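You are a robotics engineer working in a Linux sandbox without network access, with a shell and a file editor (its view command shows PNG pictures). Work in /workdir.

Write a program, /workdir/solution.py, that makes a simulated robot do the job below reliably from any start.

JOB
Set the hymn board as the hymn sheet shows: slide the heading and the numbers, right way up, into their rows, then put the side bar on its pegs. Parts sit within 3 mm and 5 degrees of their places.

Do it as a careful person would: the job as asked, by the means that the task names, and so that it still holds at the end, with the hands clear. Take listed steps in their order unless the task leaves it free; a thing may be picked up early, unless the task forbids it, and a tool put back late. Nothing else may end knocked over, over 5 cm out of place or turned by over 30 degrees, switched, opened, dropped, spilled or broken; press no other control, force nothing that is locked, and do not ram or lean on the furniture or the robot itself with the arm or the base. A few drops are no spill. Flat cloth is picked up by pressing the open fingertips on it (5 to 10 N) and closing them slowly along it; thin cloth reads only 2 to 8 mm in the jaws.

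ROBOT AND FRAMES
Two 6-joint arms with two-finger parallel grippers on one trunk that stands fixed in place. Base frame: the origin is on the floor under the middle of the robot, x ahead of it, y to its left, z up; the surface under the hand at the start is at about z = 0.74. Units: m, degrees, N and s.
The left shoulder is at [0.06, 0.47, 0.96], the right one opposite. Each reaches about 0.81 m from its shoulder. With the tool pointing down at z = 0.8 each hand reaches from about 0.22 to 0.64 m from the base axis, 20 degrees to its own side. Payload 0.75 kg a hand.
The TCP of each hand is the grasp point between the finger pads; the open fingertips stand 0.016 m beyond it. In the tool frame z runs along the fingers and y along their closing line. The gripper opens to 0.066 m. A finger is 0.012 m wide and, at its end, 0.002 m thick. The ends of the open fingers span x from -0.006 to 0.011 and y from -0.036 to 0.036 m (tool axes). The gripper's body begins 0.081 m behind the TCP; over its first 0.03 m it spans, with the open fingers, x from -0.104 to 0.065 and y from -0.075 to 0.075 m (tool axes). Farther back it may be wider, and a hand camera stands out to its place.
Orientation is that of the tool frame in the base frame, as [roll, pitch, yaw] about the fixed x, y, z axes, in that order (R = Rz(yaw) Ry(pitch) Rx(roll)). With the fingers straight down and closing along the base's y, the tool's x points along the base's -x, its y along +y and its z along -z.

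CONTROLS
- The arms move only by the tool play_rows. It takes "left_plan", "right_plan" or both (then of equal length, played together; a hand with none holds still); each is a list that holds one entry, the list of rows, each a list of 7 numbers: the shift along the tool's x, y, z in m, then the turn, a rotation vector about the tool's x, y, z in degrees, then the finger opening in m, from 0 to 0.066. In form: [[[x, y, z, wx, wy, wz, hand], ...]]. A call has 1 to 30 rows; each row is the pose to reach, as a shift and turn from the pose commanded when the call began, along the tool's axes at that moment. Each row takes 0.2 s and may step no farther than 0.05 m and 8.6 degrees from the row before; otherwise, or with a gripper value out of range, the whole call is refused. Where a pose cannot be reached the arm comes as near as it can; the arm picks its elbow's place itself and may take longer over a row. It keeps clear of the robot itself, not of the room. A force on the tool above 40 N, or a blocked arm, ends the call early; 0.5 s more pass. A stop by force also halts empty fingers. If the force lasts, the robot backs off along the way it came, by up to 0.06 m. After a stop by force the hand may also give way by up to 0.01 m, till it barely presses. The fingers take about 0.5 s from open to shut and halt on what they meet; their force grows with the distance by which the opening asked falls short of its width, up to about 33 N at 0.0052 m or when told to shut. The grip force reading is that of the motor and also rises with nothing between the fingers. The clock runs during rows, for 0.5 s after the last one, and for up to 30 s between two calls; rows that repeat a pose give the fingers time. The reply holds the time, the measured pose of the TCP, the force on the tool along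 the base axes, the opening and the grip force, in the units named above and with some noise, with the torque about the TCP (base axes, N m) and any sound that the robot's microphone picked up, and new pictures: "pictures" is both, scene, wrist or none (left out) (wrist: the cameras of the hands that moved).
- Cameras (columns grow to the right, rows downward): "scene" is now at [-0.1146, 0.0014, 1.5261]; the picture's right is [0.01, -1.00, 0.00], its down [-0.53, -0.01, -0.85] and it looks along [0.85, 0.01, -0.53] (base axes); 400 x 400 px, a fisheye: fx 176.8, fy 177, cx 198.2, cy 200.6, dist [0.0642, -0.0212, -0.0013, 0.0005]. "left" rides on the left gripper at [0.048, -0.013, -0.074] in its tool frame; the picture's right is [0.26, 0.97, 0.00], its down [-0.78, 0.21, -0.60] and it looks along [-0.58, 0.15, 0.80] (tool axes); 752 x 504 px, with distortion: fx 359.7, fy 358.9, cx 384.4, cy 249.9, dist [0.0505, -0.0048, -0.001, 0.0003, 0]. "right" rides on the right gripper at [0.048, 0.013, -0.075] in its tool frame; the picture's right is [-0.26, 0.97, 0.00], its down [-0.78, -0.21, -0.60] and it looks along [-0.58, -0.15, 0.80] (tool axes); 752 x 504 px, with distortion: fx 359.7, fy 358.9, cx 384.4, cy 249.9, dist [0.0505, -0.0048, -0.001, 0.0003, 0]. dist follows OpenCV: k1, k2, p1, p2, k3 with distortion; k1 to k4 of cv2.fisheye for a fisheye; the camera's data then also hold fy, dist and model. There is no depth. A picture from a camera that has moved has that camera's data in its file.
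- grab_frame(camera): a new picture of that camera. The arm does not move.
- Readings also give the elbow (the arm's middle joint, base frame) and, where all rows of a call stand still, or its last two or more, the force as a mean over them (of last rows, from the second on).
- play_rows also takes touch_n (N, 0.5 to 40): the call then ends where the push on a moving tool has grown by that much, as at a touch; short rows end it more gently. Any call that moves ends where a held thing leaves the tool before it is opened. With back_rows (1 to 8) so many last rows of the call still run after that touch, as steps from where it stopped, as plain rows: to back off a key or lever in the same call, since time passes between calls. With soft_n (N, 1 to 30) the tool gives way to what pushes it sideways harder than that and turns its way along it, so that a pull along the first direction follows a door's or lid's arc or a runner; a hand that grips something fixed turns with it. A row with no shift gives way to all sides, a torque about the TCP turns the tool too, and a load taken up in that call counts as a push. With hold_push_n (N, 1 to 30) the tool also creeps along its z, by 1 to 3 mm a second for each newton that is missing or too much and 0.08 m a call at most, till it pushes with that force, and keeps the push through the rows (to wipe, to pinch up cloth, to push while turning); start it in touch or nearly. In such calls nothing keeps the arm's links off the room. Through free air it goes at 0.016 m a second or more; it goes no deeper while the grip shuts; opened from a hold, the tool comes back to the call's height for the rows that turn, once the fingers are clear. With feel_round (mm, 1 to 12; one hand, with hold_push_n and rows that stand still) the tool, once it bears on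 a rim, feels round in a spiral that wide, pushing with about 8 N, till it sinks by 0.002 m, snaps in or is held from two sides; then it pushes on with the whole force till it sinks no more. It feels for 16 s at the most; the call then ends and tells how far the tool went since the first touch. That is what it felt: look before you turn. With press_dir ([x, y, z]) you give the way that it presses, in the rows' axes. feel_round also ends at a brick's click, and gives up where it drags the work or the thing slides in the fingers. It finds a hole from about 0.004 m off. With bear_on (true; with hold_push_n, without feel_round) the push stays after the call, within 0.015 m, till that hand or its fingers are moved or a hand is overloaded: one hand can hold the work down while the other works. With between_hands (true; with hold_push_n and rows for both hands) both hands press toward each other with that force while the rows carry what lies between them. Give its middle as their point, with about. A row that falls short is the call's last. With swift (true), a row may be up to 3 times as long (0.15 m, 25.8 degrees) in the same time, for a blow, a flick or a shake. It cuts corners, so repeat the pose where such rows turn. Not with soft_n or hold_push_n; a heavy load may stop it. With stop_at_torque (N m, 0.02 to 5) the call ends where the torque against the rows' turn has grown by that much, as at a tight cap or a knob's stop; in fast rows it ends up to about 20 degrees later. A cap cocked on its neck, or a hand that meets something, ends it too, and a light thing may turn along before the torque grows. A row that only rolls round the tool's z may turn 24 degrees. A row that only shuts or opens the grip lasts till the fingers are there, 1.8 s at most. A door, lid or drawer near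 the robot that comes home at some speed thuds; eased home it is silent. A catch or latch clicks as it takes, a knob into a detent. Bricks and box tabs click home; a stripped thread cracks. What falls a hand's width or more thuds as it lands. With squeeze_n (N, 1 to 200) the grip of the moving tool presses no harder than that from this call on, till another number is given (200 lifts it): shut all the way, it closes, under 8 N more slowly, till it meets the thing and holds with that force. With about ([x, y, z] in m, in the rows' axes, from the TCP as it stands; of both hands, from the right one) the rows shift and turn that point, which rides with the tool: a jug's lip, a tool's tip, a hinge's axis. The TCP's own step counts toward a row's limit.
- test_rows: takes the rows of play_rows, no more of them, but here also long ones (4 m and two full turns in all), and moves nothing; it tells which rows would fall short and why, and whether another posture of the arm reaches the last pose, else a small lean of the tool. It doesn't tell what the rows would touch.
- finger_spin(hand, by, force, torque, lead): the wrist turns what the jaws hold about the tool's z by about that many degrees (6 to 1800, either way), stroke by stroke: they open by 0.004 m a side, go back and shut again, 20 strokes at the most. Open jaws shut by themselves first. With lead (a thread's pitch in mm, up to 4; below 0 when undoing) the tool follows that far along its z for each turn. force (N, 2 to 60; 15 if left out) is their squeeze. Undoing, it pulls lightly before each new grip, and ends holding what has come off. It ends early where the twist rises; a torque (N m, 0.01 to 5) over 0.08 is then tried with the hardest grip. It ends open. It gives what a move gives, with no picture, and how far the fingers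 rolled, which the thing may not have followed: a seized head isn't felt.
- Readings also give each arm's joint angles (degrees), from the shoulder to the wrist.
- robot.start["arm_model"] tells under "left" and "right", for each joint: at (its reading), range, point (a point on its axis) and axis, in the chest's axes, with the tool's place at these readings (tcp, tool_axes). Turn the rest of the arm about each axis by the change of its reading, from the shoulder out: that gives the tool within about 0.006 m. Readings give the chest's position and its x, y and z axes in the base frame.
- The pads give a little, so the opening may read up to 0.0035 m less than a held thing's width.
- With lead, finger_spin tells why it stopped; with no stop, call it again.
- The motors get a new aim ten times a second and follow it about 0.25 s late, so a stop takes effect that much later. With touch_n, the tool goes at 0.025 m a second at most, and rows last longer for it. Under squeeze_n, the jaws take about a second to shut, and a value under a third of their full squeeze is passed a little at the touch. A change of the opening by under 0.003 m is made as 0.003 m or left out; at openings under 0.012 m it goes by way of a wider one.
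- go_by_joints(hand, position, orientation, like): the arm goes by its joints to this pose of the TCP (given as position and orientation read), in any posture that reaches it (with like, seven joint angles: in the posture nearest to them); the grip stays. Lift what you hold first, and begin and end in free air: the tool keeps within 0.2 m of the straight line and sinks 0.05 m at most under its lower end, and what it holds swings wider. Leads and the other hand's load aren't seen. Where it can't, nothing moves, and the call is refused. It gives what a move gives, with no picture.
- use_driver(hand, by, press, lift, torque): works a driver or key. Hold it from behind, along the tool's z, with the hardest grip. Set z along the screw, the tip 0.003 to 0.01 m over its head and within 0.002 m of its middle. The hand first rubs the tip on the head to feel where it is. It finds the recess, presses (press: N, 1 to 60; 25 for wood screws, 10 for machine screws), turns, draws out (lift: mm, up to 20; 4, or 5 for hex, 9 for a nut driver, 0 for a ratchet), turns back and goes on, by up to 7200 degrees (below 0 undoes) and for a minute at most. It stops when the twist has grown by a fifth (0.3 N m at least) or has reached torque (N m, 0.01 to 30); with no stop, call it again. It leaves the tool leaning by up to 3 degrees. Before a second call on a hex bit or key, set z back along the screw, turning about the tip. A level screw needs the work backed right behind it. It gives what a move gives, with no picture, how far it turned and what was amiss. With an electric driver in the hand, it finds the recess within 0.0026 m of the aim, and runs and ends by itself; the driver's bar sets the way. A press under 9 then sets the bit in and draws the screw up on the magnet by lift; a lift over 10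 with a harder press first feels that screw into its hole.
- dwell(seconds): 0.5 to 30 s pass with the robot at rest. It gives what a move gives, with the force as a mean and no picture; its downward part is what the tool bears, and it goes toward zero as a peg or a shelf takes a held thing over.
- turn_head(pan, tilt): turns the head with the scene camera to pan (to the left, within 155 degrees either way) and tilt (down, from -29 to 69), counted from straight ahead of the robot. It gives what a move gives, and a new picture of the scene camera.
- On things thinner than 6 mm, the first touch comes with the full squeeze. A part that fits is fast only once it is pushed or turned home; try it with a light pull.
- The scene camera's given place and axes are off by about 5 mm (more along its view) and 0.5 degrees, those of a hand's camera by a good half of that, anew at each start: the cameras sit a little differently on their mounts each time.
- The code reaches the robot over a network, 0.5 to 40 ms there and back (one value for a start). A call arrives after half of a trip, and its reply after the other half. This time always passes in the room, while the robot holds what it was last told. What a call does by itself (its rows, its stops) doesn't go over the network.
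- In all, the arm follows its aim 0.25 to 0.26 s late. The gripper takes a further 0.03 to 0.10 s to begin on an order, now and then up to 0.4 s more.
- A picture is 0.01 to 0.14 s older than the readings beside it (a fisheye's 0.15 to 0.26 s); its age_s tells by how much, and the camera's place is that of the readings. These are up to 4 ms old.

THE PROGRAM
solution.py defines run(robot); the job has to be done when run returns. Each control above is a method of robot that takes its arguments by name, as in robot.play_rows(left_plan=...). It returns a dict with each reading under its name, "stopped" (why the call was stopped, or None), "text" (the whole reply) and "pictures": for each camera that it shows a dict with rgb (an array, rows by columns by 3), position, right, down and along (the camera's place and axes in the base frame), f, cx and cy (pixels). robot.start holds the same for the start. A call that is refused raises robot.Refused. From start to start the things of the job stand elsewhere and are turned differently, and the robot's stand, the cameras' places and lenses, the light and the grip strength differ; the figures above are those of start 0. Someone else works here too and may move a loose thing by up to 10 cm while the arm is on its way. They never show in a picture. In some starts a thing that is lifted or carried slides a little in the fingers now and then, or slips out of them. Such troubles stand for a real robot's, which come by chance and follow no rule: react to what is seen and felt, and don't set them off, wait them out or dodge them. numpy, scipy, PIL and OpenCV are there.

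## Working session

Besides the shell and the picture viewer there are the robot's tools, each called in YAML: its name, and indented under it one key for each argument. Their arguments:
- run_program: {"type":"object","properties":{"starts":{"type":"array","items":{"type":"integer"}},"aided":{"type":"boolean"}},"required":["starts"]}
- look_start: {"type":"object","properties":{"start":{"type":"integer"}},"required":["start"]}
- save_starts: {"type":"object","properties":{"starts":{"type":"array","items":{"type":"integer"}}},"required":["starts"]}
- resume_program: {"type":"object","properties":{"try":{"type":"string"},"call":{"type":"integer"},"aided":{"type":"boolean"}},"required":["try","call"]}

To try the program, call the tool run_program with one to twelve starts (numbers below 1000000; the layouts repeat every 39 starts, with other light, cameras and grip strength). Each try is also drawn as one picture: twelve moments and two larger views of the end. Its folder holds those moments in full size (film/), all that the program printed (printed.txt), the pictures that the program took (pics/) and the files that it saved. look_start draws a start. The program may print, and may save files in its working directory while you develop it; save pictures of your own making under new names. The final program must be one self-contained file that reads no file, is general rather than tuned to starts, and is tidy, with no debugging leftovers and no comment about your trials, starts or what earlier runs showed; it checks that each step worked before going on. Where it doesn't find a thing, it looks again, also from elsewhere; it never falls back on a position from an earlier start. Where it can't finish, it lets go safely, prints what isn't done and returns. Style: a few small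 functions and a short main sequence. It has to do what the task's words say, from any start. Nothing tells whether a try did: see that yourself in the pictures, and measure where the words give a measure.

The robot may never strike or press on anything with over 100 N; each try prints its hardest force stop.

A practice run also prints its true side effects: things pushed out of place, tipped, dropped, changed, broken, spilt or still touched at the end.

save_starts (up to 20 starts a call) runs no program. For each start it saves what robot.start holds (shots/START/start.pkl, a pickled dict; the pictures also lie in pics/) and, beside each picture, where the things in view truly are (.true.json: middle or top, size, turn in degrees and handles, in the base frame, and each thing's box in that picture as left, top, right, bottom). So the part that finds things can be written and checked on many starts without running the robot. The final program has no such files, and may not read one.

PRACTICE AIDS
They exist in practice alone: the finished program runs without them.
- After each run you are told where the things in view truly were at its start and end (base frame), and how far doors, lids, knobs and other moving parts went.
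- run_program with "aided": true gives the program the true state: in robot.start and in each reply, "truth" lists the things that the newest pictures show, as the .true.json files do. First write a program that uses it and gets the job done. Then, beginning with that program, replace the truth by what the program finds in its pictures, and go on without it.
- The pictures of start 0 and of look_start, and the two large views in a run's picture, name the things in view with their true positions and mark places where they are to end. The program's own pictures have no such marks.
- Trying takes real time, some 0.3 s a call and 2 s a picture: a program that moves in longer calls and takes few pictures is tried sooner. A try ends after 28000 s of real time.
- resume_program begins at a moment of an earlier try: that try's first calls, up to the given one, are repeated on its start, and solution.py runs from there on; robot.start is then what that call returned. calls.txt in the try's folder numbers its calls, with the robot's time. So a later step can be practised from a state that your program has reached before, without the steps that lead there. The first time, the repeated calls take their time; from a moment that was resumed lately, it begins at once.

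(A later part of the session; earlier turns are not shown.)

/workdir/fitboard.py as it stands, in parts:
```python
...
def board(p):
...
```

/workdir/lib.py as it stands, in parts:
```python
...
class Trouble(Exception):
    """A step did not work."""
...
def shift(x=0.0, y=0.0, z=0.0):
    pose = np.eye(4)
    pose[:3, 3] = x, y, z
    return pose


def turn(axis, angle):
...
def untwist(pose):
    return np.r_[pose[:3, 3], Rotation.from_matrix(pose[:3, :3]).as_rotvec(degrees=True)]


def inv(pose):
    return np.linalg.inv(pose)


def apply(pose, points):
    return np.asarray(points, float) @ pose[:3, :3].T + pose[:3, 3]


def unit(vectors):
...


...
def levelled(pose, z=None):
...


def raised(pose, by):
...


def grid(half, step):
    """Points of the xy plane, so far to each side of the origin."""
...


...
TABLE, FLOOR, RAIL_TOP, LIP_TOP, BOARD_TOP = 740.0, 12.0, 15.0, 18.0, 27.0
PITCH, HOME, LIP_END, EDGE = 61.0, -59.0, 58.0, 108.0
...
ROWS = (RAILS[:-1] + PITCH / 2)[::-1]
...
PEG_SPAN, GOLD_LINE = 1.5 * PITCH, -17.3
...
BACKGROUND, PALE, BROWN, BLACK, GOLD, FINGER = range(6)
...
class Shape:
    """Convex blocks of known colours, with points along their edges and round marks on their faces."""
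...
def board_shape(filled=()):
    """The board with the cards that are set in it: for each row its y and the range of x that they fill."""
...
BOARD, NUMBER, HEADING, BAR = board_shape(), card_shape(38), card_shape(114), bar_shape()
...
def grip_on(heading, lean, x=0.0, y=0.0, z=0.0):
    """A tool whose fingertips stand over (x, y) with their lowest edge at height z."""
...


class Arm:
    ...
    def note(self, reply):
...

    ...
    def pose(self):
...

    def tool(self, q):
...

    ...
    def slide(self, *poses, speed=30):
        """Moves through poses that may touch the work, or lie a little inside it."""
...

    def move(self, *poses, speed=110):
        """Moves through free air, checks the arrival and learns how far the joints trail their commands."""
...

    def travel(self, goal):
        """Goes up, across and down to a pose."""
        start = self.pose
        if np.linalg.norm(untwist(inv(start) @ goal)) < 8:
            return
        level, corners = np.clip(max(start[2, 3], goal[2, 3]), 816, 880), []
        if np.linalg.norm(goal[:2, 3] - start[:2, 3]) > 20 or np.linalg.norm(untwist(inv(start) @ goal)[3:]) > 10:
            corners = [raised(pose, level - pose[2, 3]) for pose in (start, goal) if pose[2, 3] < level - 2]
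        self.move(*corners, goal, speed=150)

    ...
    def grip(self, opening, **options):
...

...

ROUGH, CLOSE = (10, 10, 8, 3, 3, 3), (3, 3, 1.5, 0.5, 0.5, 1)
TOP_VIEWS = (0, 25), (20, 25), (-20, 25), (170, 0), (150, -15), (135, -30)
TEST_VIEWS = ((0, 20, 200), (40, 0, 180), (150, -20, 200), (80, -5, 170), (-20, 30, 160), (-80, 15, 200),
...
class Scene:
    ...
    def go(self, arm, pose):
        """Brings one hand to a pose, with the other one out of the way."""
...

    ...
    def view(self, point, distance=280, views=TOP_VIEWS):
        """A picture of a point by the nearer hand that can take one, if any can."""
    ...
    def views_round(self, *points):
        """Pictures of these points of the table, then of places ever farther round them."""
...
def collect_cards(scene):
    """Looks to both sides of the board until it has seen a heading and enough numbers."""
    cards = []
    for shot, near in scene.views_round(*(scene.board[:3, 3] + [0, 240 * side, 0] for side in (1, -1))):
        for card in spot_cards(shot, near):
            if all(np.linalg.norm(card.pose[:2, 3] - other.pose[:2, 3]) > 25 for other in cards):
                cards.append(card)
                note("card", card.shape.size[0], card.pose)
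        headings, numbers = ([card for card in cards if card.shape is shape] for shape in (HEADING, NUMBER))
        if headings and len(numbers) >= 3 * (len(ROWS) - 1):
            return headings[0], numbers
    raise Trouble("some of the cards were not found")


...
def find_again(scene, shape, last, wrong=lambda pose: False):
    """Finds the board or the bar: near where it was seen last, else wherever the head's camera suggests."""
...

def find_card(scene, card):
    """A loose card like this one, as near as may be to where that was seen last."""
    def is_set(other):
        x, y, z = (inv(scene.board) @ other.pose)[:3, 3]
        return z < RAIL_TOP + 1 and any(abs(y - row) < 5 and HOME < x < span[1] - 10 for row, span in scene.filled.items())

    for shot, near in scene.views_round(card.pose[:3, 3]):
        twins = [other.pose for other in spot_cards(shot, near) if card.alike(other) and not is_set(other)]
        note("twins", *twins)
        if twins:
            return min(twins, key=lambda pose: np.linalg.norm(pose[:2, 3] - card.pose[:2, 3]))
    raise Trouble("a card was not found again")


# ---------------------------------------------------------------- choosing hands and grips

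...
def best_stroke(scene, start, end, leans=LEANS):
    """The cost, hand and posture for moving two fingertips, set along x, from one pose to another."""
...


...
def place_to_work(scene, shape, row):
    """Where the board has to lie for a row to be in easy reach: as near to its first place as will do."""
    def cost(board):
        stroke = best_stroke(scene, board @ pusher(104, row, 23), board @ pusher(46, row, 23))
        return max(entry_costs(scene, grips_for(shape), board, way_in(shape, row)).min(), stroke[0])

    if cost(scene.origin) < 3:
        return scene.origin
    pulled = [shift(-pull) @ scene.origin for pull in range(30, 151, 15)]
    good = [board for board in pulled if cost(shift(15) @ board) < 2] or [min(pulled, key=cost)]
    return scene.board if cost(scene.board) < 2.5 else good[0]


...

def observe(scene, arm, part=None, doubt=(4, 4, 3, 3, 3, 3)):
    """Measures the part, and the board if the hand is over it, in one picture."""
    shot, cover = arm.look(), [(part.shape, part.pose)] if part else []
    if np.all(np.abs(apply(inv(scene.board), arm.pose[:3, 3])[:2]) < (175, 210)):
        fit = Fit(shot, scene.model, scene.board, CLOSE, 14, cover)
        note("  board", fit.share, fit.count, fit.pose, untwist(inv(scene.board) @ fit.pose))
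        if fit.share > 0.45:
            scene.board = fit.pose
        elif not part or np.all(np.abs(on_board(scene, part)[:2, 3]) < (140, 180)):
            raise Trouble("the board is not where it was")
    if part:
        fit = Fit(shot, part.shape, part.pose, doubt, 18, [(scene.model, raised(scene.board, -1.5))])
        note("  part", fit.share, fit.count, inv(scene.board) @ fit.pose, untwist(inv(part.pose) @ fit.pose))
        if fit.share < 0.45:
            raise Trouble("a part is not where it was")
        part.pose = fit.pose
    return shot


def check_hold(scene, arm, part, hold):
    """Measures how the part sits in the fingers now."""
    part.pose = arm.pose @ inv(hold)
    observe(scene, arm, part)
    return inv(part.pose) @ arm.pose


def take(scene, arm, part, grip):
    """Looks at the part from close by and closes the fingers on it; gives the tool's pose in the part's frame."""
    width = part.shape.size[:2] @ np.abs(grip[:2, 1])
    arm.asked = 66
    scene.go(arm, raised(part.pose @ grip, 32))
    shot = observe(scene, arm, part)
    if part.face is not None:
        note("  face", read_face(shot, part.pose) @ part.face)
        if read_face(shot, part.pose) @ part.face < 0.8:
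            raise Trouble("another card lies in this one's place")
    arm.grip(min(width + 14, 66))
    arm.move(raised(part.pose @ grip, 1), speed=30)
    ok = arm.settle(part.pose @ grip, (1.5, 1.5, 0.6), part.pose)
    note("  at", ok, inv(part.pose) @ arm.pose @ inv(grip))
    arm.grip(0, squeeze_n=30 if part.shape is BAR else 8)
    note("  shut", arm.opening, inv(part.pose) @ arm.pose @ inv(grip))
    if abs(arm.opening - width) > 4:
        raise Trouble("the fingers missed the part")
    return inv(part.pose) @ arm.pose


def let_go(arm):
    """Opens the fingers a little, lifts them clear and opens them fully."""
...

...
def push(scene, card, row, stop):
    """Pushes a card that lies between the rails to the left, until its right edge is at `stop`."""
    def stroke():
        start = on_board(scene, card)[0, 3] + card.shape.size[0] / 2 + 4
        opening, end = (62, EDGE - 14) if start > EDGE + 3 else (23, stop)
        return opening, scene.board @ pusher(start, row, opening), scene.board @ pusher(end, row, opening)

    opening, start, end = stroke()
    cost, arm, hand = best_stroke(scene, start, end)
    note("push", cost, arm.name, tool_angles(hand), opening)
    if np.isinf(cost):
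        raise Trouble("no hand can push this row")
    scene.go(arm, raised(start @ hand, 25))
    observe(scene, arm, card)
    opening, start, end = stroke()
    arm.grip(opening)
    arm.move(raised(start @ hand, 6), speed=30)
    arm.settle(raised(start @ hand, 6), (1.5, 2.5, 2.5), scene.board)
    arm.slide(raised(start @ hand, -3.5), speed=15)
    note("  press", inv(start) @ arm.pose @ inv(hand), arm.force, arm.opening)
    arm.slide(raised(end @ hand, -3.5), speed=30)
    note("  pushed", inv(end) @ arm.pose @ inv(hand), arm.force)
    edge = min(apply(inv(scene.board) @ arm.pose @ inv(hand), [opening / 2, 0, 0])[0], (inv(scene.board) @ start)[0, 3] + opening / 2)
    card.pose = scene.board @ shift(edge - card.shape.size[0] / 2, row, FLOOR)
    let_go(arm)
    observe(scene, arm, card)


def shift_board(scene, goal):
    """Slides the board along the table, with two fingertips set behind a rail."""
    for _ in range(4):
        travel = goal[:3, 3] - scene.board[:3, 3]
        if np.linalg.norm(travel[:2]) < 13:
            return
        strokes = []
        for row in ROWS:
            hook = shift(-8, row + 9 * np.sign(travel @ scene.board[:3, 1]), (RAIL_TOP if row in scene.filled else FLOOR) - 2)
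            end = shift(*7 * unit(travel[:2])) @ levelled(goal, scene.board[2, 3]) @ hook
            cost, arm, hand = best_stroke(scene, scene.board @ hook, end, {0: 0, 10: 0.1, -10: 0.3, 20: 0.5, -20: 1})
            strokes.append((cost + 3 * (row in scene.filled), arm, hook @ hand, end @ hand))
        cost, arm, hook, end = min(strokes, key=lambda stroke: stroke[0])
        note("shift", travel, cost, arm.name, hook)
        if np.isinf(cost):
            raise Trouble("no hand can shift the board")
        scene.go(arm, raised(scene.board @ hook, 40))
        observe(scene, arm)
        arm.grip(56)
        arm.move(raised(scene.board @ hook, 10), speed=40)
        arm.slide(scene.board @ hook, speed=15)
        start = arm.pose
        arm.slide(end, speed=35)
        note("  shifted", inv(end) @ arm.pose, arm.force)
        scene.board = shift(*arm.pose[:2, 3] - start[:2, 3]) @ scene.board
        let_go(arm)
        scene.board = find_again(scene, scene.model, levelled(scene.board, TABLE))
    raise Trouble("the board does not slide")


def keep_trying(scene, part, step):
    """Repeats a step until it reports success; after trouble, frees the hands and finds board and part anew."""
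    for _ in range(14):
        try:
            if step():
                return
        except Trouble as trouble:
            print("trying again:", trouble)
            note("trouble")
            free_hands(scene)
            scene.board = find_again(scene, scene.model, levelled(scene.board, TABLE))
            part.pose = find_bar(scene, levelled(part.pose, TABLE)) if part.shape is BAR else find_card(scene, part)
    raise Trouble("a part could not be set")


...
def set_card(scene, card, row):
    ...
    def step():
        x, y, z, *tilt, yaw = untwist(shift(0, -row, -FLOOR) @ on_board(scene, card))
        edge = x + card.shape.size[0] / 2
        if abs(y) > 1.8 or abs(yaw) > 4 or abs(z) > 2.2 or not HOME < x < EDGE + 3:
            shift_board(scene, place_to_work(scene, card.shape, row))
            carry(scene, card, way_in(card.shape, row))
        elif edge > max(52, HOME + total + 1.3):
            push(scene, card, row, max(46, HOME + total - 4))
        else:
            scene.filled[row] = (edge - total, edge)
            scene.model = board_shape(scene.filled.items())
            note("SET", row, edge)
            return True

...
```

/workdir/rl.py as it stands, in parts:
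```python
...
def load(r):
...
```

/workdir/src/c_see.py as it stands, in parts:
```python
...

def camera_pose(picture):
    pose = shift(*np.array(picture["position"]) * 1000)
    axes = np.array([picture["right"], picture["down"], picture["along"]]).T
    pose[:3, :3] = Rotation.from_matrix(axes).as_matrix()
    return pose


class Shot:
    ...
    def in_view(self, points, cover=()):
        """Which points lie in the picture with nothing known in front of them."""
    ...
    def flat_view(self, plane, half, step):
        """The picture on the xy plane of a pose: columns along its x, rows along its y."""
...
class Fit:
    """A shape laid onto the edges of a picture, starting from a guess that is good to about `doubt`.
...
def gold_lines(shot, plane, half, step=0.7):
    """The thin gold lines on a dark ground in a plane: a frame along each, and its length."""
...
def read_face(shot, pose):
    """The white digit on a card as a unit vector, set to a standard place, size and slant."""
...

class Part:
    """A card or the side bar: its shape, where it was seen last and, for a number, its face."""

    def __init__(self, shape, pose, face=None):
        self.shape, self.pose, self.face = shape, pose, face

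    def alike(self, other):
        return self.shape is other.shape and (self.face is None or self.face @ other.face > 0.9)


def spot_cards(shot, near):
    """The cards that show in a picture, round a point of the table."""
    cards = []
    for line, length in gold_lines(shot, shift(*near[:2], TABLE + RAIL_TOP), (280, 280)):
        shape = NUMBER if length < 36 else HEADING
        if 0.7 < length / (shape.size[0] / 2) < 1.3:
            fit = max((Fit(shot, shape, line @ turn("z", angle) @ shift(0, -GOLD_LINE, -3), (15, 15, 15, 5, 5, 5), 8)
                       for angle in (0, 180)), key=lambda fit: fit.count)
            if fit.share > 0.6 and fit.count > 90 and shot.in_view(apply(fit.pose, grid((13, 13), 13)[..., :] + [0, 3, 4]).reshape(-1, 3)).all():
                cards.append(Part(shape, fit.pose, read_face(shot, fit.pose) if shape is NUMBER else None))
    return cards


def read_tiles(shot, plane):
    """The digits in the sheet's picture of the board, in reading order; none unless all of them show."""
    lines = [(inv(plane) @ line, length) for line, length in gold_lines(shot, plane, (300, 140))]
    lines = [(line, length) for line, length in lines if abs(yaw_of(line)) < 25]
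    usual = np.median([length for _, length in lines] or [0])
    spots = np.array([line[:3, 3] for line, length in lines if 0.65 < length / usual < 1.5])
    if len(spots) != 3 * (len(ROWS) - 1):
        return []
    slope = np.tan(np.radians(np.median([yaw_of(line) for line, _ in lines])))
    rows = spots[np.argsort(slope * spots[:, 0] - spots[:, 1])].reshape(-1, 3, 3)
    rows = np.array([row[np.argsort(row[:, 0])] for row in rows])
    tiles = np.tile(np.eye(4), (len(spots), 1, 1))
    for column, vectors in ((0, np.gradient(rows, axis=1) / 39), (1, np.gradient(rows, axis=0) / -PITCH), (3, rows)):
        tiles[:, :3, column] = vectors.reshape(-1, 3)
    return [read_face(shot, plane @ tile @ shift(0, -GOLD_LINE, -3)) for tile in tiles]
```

View /workdir/v/a.png

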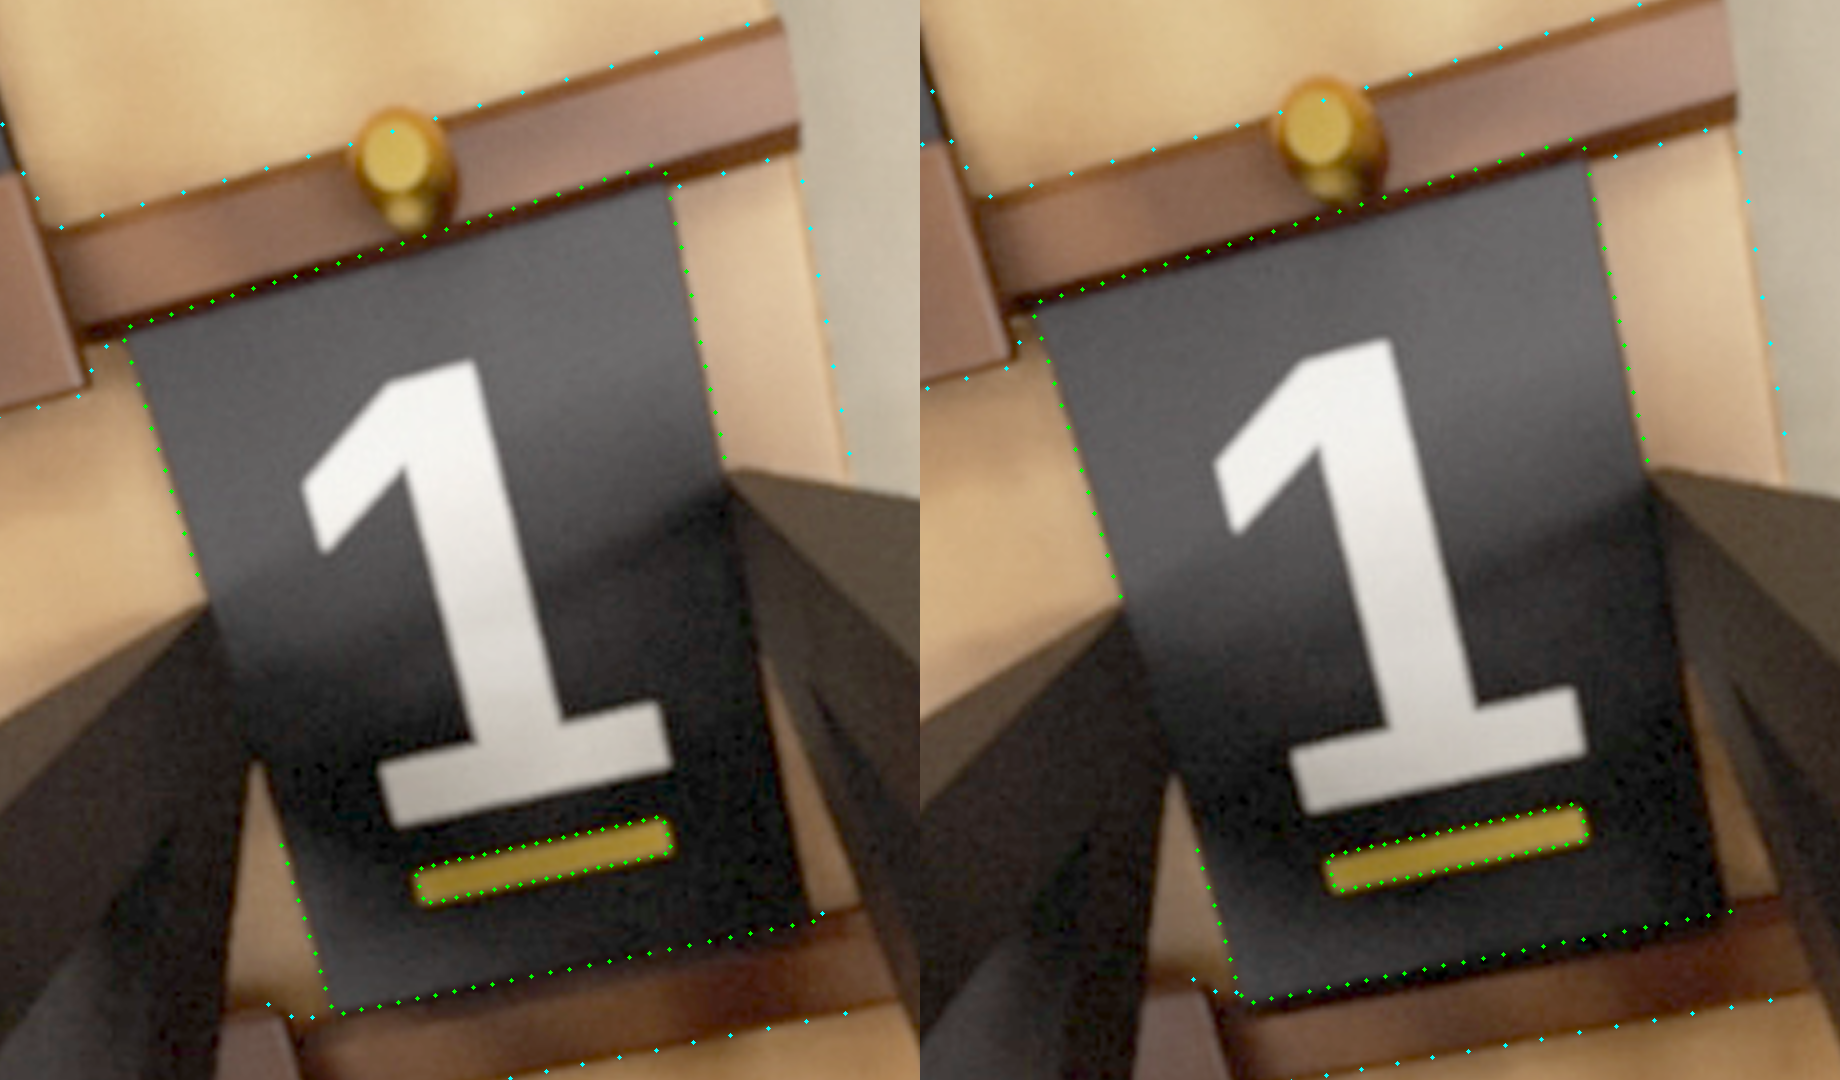

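```bash
cd /workdir && python3 - <<'E'
import re
s=open('src/c_see.py').read()
a=s.index('class Part:'); b=s.index('def read_tiles')
s=s[:a]+'''class Part:
    """A card or the side bar and where it was seen last. A card is also known by what is printed on it."""

    def __init__(self, shape, pose, shot=None):
        self.shape, self.pose, self.printing = shape, pose, shape
        self.face = read_face(shot, pose) if shape is NUMBER else None
        if shot:
            self.learn(shot)

    def alike(self, other):
        return self.face @ other.face > 0.9

    def learn(self, shot):
        """Notes the edges of the print, which show alike on any ground, unlike the card's dark outline."""
        face, half = self.pose @ shift(z=3), self.shape.size[:2] / 2 - 3
        green = cv2.GaussianBlur(shot.flat_view(face, half, 0.25)[..., 1], (0, 0), 1.0)
        slope = np.stack(np.gradient(green)[::-1] + (0 * green,), -1)
        slope *= 1000 / np.linalg.norm(slope, axis=-1).max()
        edge = cv2.Canny(*(slope[..., k].astype(np.int16) for k in (0, 1)), 250, 350, L2gradient=True) > 0
        points, darker = grid(half, 0.25)[edge][::3] + [0, 0, 3], -unit(slope[edge][::3])
        marks = np.c_[points, np.cross([0, 0, 1], darker), darker, np.tile([GOLD, BLACK], (len(points), 1))]
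        self.printing = Shape([(BLACK, self.shape.corners[0])], np.inf, marks[shot.in_view(apply(self.pose, points))])

    def fit(self, shot, guess, doubt, reach, cover=()):
        """The fit of the outline and, from there or from the guess, that of the print."""
        outline = Fit(shot, self.shape, guess, doubt, reach, cover)
        fits = [Fit(shot, self.printing, pose, doubt, 7, cover) for pose in (outline.pose, guess)]
        return outline, outline if self.shape is BAR else max(fits, key=lambda fit: fit.count)


def card_guesses(shot, near, shape):
    """Poses for cards of this shape on the gold lines round a point of the table."""
    return [line @ turn("z", angle) @ shift(0, -GOLD_LINE, -3)
            for line, length in gold_lines(shot, shift(*near[:2], TABLE + RAIL_TOP), (280, 280))
            if 0.7 < length / (shape.size[0] / 2) < 1.3 for angle in (0, 180)]


def spot_cards(shot, near, shape):
    """The cards of this shape that lie free and in full view."""
    fits = [Fit(shot, shape, guess, LOOSE, 8) for guess in card_guesses(shot, near, shape)]
    face = grid(shape.size[:2] / 2 - 4, 2).reshape(-1, 3) + [0, 0, 3]
    return [Part(shape, fit.pose, shot) for fit in fits if fit.share > 0.7 and shot.in_view(apply(fit.pose, face)).all()]


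'''+s[b:]
s=s.replace('''def camera_pose(picture):''','''# How far a guess may be off: along its x, y, z and about them.
LOOSE, ROUGH, NEAR, CLOSE = (15, 15, 15, 6, 6, 5), (10, 10, 8, 3, 3, 3), (4, 4, 3, 3, 3, 3), (3, 3, 1.5, 0.5, 0.5, 1)


def camera_pose(picture):''')
open('src/c_see.py','w').write(s)

s=open('src/e_survey.py').read()
s=s.replace('''ROUGH, CLOSE = (10, 10, 8, 3, 3, 3), (3, 3, 1.5, 0.5, 0.5, 1)
''','')
s=s.replace("        for card in spot_cards(shot, near):\n            if all(","        for card in spot_cards(shot, near, HEADING) + spot_cards(shot, near, NUMBER):\n            if all(")
a=s.index('def find_card')
s=s[:a]+'''def find_card(scene, card):
    """A loose card like this one, as near as may be to where that was seen last."""
    def is_set(pose):
        x, y, z = (inv(scene.board) @ pose)[:3, 3]
        return z < LIP_TOP and any(abs(y - row) < 6 and HOME < x < span[1] - 10 for row, span in scene.filled.items())

    for shot, near in scene.views_round(card.pose[:3, 3]):
        fits = [card.fit(shot, guess, LOOSE, 8)[1] for guess in card_guesses(shot, near, card.shape)]
        note("twins", *(x for fit in fits if fit.share > 0.5 for x in (fit.share, fit.pose)))
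        twins = [fit.pose for fit in fits if fit.share > 0.65 and not is_set(fit.pose)
                 and (card.face is None or card.face @ read_face(shot, fit.pose) > 0.88)]
        if twins:
            return min(twins, key=lambda pose: np.linalg.norm(pose[:2, 3] - card.pose[:2, 3]))
    raise Trouble("a card was not found again")
'''
open('src/e_survey.py','w').write(s)

s=open('src/d_arm.py').read()
s=s.replace('''    def travel(self, goal):''','''    def shove(self, goal):
        """Slides a load along the table, sending the command on by as much as the soft joints leave the hand behind."""
        beyond = np.zeros(2)
        for _ in range(3):
            self.slide(shift(*beyond) @ goal, speed=35)
            lag = goal[:2, 3] - self.pose[:2, 3]
            note("  lag", goal[:3, 3] - self.pose[:3, 3], self.force)
            if np.linalg.norm(lag) < 5:
                return
            beyond = np.clip(beyond + lag, -32, 32)

    def travel(self, goal):''')
open('src/d_arm.py','w').write(s)

s=open('src/g_steps.py').read()
s=s.replace("def observe(scene, arm, part=None, doubt=(4, 4, 3, 3, 3, 3)):","def observe(scene, arm, part=None):")
s=s.replace('''        fit = Fit(shot, part.shape, part.pose, doubt, 18, [(scene.model, raised(scene.board, -1.5))])
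        note("  part", fit.share, fit.count, inv(scene.board) @ fit.pose, untwist(inv(part.pose) @ fit.pose))
        if fit.share < 0.45:
            raise Trouble("a part is not where it was")
        part.pose = fit.pose
''','''        outline, fit = part.fit(shot, part.pose, NEAR, 18, [(scene.model, raised(scene.board, -2))])
        note("  part", outline.share, fit.share, fit.count, inv(scene.board) @ fit.pose, untwist(inv(part.pose) @ fit.pose), untwist(inv(fit.pose) @ outline.pose))
        if fit.share < 0.55:
            raise Trouble("a part is not where it was")
        part.pose = fit.pose
        if outline.share > 0.92 and arm.asked and part.shape is not BAR:
            part.pose = outline.pose
            part.learn(shot)
''')
s=s.replace('''    shot = observe(scene, arm, part)
    if part.face is not None:
        note("  face", read_face(shot, part.pose) @ part.face)
        if read_face(shot, part.pose) @ part.face < 0.8:
            raise Trouble("another card lies in this one's place")
''','''    observe(scene, arm, part)
''')
s=s.replace('''        if fit.share < 0.55:
            raise Trouble("a part is not where it was")
''','''        if part.face is not None: note("  face", read_face(shot, fit.pose) @ part.face)
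        if fit.share < 0.55 or (part.face is not None and arm.asked and read_face(shot, fit.pose) @ part.face < 0.86):
            raise Trouble("a part is not where it was")
''')
s=s.replace('''            part.learn(shot)
    return shot
''','''            part.learn(shot)
''')
s=s.replace("push(scene, card, row, max(46, HOME + total - 4))","push(scene, card, row, max(45, HOME + total - 8))")
s=s.replace('''    edge = min(apply(inv(scene.board) @ arm.pose @ inv(hand), [opening / 2, 0, 0])[0], (inv(scene.board) @ start)[0, 3] + opening / 2)
''','''    edge = apply(inv(scene.board) @ arm.pose @ inv(hand), [opening / 2, 0, 0])[0]
''')
a=s.index('def shift_board'); b=s.index('def keep_trying')
s=s[:a]+'''def shift_board(scene, goal):
    """Slides the board along the table, with two fingertips set behind a rail."""
    for _ in range(4):
        travel = goal[:3, 3] - scene.board[:3, 3]
        if np.linalg.norm(travel[:2]) < 13:
            return
        strokes = []
        for row in ROWS:
            hook = shift(-8, row + 9 * np.sign(travel @ scene.board[:3, 1]), (RAIL_TOP if row in scene.filled else FLOOR) - 5)
            end = shift(*4 * unit(travel[:2])) @ levelled(goal, scene.board[2, 3]) @ hook
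            cost, arm, hand = best_stroke(scene, scene.board @ hook, shift(*25 * unit(travel[:2])) @ end, {0: 0, 10: 0.1, -10: 0.3, 20: 0.5, -20: 1})
            strokes.append((cost + 3 * (row in scene.filled), arm, hook @ hand, end @ hand))
        cost, arm, hook, end = min(strokes, key=lambda stroke: stroke[0])
        note("shift", travel, cost, arm.name, hook)
        if np.isinf(cost):
            raise Trouble("no hand can shift the board")
        scene.go(arm, raised(scene.board @ hook, 45))
        observe(scene, arm)
        arm.grip(56)
        arm.move(raised(scene.board @ hook, 14), speed=40)
        arm.slide(scene.board @ hook, speed=15)
        start = arm.pose
        arm.shove(end)
        scene.board = shift(*arm.pose[:2, 3] - start[:2, 3]) @ scene.board
        let_go(arm)
        scene.board = find_again(scene, scene.model, levelled(scene.board, TABLE))
    if np.linalg.norm(goal[:2, 3] - scene.board[:2, 3]) > 30:
        raise Trouble("the board does not slide")


'''+s[b:]
open('src/g_steps.py','w').write(s)

s=open('src/f_plan.py').read()
s=s.replace('''    if cost(scene.origin) < 3:
        return scene.origin
''','''    if cost(scene.origin) < 3:
        near = np.linalg.norm(scene.board[:2, 3] - scene.origin[:2, 3]) < 25
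        return scene.board if near and cost(scene.board) < 4 else scene.origin
''')
open('src/f_plan.py','w').write(s)
E
./build.sh dev.py; cat > t11.py <<'E'
from lib import *
from rl import *
import time
np.set_printoptions(suppress=True,precision=2,linewidth=200)
def flat(p): return np.r_[p[:3,3],Rotation.from_matrix(p[:3,:3]).as_euler('xyz',degrees=True)]
L,P=load('21'); g=grip_on(90,20)
cards=spot_cards(shot(P[14]),np.array([450,-180]),NUMBER); H=spot_cards(shot(P[14]),np.array([450,-180]),HEADING)[0]
c=min(cards,key=lambda c:np.linalg.norm(c.pose[:2,3]-[360,-123])); print(len(cards),len(c.printing.marks),len(H.printing.marks))
B=shift(446.7,53.6,739.8)@turn('z',-96.7); M=board_shape([(ROWS[0],(-58,56))])
for i in (83,84,85,86,87,88,165,166,167,168,169,170):
    s=shot(P[i]); tool=P[i]['tool']; pre=i in(83,165); t=time.time()
    o,f=c.fit(s,raised(tool@inv(g),-32*pre),NEAR,18)
    fb=Fit(s,M,B,CLOSE,14,[(NUMBER,f.pose)])
    print(i,round(o.share,2),round(f.share,2),f.count,'card in grip',flat(g@inv(tool)@f.pose),'on board',flat(inv(fb.pose)@f.pose)[:3]-[0,ROWS[1],12],untwist(inv(f.pose)@o.pose),round(read_face(s,f.pose)@c.face,2),round(time.time()-t,2))
    if pre: c.pose=o.pose; c.learn(s)
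g=grip_on(180,20,30); B=shift(422.4,64.5,739.6)@turn('z',-95.5)
for i,guess in((22,None),(23,None),(24,None),(25,None),(26,106.7),(27,107),(28,37),(29,37),(30,-1)):
    s=shot(P[i]); tool=P[i]['tool']; pre=i==22
    o,f=H.fit(s,raised(tool@inv(g),-32*pre) if guess is None else B@shift(guess,ROWS[0],12),NEAR,18)
    fb=Fit(s,BOARD,B,CLOSE,14,[(HEADING,f.pose)])
    print(i,round(o.share,2),round(f.share,2),f.count,'card in grip',flat(g@inv(tool)@f.pose) if guess is None else '','on board',flat(inv(fb.pose)@f.pose)-[0,ROWS[0],12,0,0,0],untwist(inv(f.pose)@o.pose))
    if pre: H.pose=o.pose; H.learn(s)
E
python3 t11.py
```

```text
Traceback (most recent call last):
  File "/workdir/t11.py", line 7, in <module>
    cards=spot_cards(shot(P[14]),np.array([450,-180]),NUMBER); H=spot_cards(shot(P[14]),np.array([450,-180]),HEADING)[0]
                                                                 ~~~~~~~~~~~~~~~~~~~~~~~~~~~~~~~~~~~~~~~~~~~~~~~~~~~~^^^
IndexError: list index out of range
```

```bash
cd /workdir && wc -l src/*.py && cat build.sh dev.py && cat src/a_head.py src/b_shapes.py
```

```text
   73 src/a_head.py
  115 src/b_shapes.py
  236 src/c_see.py
  229 src/d_arm.py
  185 src/e_survey.py
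   89 src/f_plan.py
  219 src/g_steps.py
   29 src/h_main.py
 1175 total
#!/bin/bash
# usage: build.sh [extra files]
cd /workdir; cat src/[a-z]_*.py "$@" > solution.py; cat src/[a-z]_*.py > lib.py; python3 -c "import ast;ast.parse(open('solution.py').read())"


import pickle, os
np.set_printoptions(suppress=True, linewidth=220, precision=2)
LOG = []
SPY = []


def flat(p):
    return np.r_[p[:3, 3], Rotation.from_matrix(p[:3, :3]).as_euler('xyz', degrees=True)]


def note(*items):
    def show(x):
        if isinstance(x, np.ndarray):
            return str((flat(x) if x.shape == (4, 4) else x).round(2 if x.shape != (4, 4) else 1)).replace('  ', ' ').replace('  ', ' ')
        return f'{x:.2f}' if isinstance(x, float) else str(x)
    print(f'{SPY[0].n if SPY else ""}/{sum(l["kind"] == "look" for l in LOG) - 1}', *map(show, items))


class Spy:
    def __init__(self, robot):
        self.r, self.start, self.Refused, self.n = robot, robot.start, robot.Refused, 0
        SPY[:] = [self]

    def __getattr__(self, name):
        def call(**k):
            r = getattr(self.r, name)(**k)
            self.n += 1
            LOG.append(dict(kind='call', n=self.n, name=name, args=k, r={a: b for a, b in r.items() if a != 'pictures'}))
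            if k.get('camera') == 'scene':
                LOG.append(dict(kind='look', tag='scene', h='scene', n=self.n, pic=r['pictures']['scene']))
            return r
        return call


_look = Arm.look
def look(self, tag=''):
    import sys
    s = _look(self)
    LOG.append(dict(kind='look', tag=tag or sys._getframe(1).f_code.co_name, h=self.name, q=self.q, pose=s.pose, tool=self.pose, opening=self.opening, n=self.robot.n, pic=s.lens))
    return s
Arm.look = look


def dump():
    for l in LOG:
        if l['kind'] == 'look' and 'rgb' in l['pic']:
            l['pic'] = dict(l['pic']); l['pic']['jpg'] = cv2.imencode('.jpg', l['pic'].pop('rgb'), [cv2.IMWRITE_JPEG_QUALITY, 95, cv2.IMWRITE_JPEG_SAMPLING_FACTOR, cv2.IMWRITE_JPEG_SAMPLING_FACTOR_444])[1]
    pickle.dump(LOG, open('log.pkl', 'wb'))


def checkpoint(*state):
    pass


_run = run
def run(robot):
    try:
        _run(Spy(robot))
    finally:
        dump()
"""Sets the hymn board from the hymn sheet and closes it with the side bar.

Lengths are in mm and angles in degrees; a pose is a 4 x 4 matrix in the base frame. In the frame
of the board and of every part, x runs to the reader's right, y to the top and z out of the face.
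"""
import itertools

import cv2
import numpy as np
from scipy.optimize import least_squares, linear_sum_assignment
from scipy.spatial.transform import Rotation


class Trouble(Exception):
    """A step did not work."""


# ---------------------------------------------------------------- poses

def shift(x=0.0, y=0.0, z=0.0):
    pose = np.eye(4)
    pose[:3, 3] = x, y, z
    return pose


def turn(axis, angle):
    i, j = ("xyz".index(axis) + 1) % 3, ("xyz".index(axis) + 2) % 3
    pose = np.eye(4)
    pose[i, i] = pose[j, j] = np.cos(np.radians(angle))
    pose[j, i] = np.sin(np.radians(angle))
    pose[i, j] = -pose[j, i]
    return pose


def twist(six):
    """The pose for a shift and a rotation vector."""
    pose = shift(*six[:3])
    pose[:3, :3] = cv2.Rodrigues(np.radians(np.asarray(six[3:], float)))[0]
    return pose


def untwist(pose):
    return np.r_[pose[:3, 3], Rotation.from_matrix(pose[:3, :3]).as_rotvec(degrees=True)]


def inv(pose):
    return np.linalg.inv(pose)


def apply(pose, points):
    return np.asarray(points, float) @ pose[:3, :3].T + pose[:3, 3]


def unit(vectors):
    return vectors / np.maximum(np.linalg.norm(vectors, axis=-1, keepdims=True), 1e-9)


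def yaw_of(pose):
    return np.degrees(np.arctan2(pose[1, 0], pose[0, 0]))


def levelled(pose, z=None):
    return shift(*pose[:2, 3], pose[2, 3] if z is None else z) @ turn("z", yaw_of(pose))


def raised(pose, by):
    return shift(z=by) @ pose


def grid(half, step):
    """Points of the xy plane, so far to each side of the origin."""
    x, y = np.meshgrid(*(step * np.arange(-round(h / step), round(h / step) + 1) for h in half))
    return np.stack([x, y, 0 * x], -1)


# ---------------------------------------------------------------- shapes

TABLE, FLOOR, RAIL_TOP, LIP_TOP, BOARD_TOP = 740.0, 12.0, 15.0, 18.0, 27.0
PITCH, HOME, LIP_END, EDGE = 61.0, -59.0, 58.0, 108.0
RAILS = -173.7 + PITCH * np.arange(6)
ROWS = (RAILS[:-1] + PITCH / 2)[::-1]
BAR_SEAT = shift(83.5, RAILS.mean(), FLOOR)
PEG_SPAN, GOLD_LINE = 1.5 * PITCH, -17.3
TIP_Z, TIP_X = 16.2, (-1.8, 8.2)

BACKGROUND, PALE, BROWN, BLACK, GOLD, FINGER = range(6)
COLOURS = np.array([[165, 148, 115], [195, 135, 70], [85, 48, 36], [35, 35, 38], [205, 170, 70], [12, 12, 12]], float)
FACES = np.array([[0, 1, 3, 2], [4, 6, 7, 5], [0, 4, 5, 1], [2, 3, 7, 6], [0, 2, 6, 4], [1, 5, 7, 3]])


def block(x, y, z, top_x=None, top_y=None):
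    """The eight corners of a box, whose top may span other ranges than its foot."""
    xs, ys = (x, top_x or x), (y, top_y or y)
    return np.array([[xs[k][i], ys[k][j], z[k]] for i, j, k in itertools.product((0, 1), repeat=3)], float)


class Shape:
    """Convex blocks of known colours, with points along their edges and round marks on their faces."""

    def __init__(self, blocks, step, marks=(), above=-np.inf):
        self.tones = np.array([tone for tone, _ in blocks])
        self.corners = np.array([corners for _, corners in blocks])
        self.size = np.ptp(self.corners.reshape(-1, 3), axis=0)
        faces = self.corners[:, FACES]
        normals = unit(np.cross(faces[:, :, 2] - faces[:, :, 0], faces[:, :, 3] - faces[:, :, 1]))
        outward = faces.mean(2) - self.corners.mean(1)[:, None]
        self.normals = normals * np.sign((outward * normals).sum(-1))[..., None]
        self.offsets = (self.normals * faces.mean(2)).sum(-1)
        rows = []
        for number, corners in enumerate(self.corners):
            for a, b in itertools.combinations(range(8), 2):
                sides = [self.normals[number, f] for f in range(6) if a in FACES[f] and b in FACES[f]]
                count = round(np.linalg.norm(corners[b] - corners[a]) / step) if len(sides) == 2 else 0
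                rows += [np.r_[corners[a] + (corners[b] - corners[a]) * (k + 0.5) / count,
                               unit(corners[b] - corners[a]), sides[0], sides[1], number] for k in range(count)]
        rows = np.array([row for row in rows if row[2] > above]).reshape(-1, 13)
        self.points, self.tangents, self.side_a, self.side_b = np.split(rows[:, :12], 4, axis=1)
        self.owner = rows[:, 12].astype(int)
        self.marks = np.array(marks, float).reshape(-1, 11)

    def cast(self, eye, rays):
        """For each ray: how far along it the first block lies (in ray lengths), and which that is."""
        slope = np.einsum("bfk,rk->rbf", self.normals, rays)
        depth = (self.offsets - self.normals @ eye) / np.where(np.abs(slope) < 1e-9, 1e-9, slope)
        enter, leave = np.where(slope < 0, depth, -1e9).max(2), np.where(slope >= 0, depth, 1e9).min(2)
        enter = np.where((enter < leave) & (leave > 0), enter, np.inf)
        return enter.min(1), enter.argmin(1)

    def top_view(self, step):
        """Its colours from above, with a margin of table: columns along its x, rows along its y."""
        points, eye = grid(np.abs(self.corners).max((0, 1))[:2] + 10, step), np.array([0, 0, 1e4])
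        depth, number = self.cast(eye, points.reshape(-1, 3) - eye)
        colours = COLOURS[np.where(np.isinf(depth), BACKGROUND, self.tones[number])]
        return colours.reshape(points.shape).astype(np.float32)


def mark(outline, z, inside, outside, step):
    """Edge points of a flat mark, given counter-clockwise: place, tangent, outward normal, colours."""
    rows = []
    for a, b in zip(np.array(outline, float), np.roll(outline, -1, axis=0)):
        count, (dx, dy) = max(1, round(np.linalg.norm(b - a) / step)), unit(b - a)
        rows += [[*(a + (b - a) * (k + 0.5) / count), z, dx, dy, 0, dy, -dx, 0, inside, outside] for k in range(count)]
    return rows


def board_shape(filled=()):
    """The board with the cards that are set in it: for each row its y and the range of x that they fill."""
    low, high = RAILS[0] - 4, RAILS[-1] + 4
    gable = block((-EDGE, EDGE), (high, 177.5), (0, FLOOR))
    gable[[2, 3, 6, 7], 0] *= 0.001
    blocks = [(PALE, block((-EDGE, EDGE), (low, high), (0, FLOOR))), (PALE, gable),
              (BROWN, block((-EDGE, HOME), (low, high), (FLOOR, BOARD_TOP - 0.5)))]
    for y in RAILS:
        blocks += [(BROWN, block((HOME, EDGE - 0.5), (y - 3.9, y + 3.9), (FLOOR, FLOOR + 1.8))),
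                   (BROWN, block((HOME, EDGE - 0.5), (y - 3.9, y + 3.9), (FLOOR + 1.8, RAIL_TOP), top_y=(y - 2.7, y + 2.7))),
                   (BROWN, block((HOME, LIP_END), (max(y - 7, low), min(y + 7, high)), (RAIL_TOP + 0.5, LIP_TOP)))]
    blocks += [(BLACK, block(span, (y - 26.5, y + 26.5), (FLOOR, RAIL_TOP))) for y, span in filled]
    return Shape(blocks, 3.0)


def card_shape(width):
    gold = [(x * width / 4, GOLD_LINE + y * 1.4) for x, y in ((-1, -1), (1, -1), (1, 1), (-1, 1))]
    return Shape([(BLACK, block((-width / 2, width / 2), (-26, 26), (0, 3)))], 1.5, mark(gold, 3, GOLD, BLACK, 1.0))


def bar_shape():
    blocks = [(BROWN, block((-24.5, 24.5), (-156.5, 156.5), (4, 15)))]
    ring = 3.5 * np.array([[np.cos(a), np.sin(a)] for a in np.linspace(0, 2 * np.pi, 16, endpoint=False)])
    return Shape(blocks, 2.0, [row for y in (-PEG_SPAN, PEG_SPAN) for row in mark(ring + [0, y], 15, FINGER, BROWN, 1.5)])


def finger_pair(opening, spans):
    """The blocks of both fingers; each span is given for the finger on the tool's +y side."""
    blocks = [block(*span) + [0, opening / 2, 0] for span in spans]
    return [(FINGER, corners * [1, side, 1]) for corners in blocks for side in (1, -1)]


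def fingertips(opening):
    return Shape(finger_pair(opening, [((-12.1, 14.3), (2.9, 14.8), (-13.8, TIP_Z), TIP_X, (0.2, 1.95))]), 1.0, above=-13)


def finger_cover(opening):
    """Blocks that hold the whole fingers, to tell what they hide from the hand's camera."""
    return Shape(finger_pair(opening, [((-31, 25), (3, 38), (-62, TIP_Z + 1), (-2.6, 9), (-0.5, 2.6)),
                                       ((-31, 29), (3, 50), (-70, -30), (-20, 24), (3, 42))]), 500.0)


BOARD, NUMBER, HEADING, BAR = board_shape(), card_shape(38), card_shape(114), bar_shape()
```

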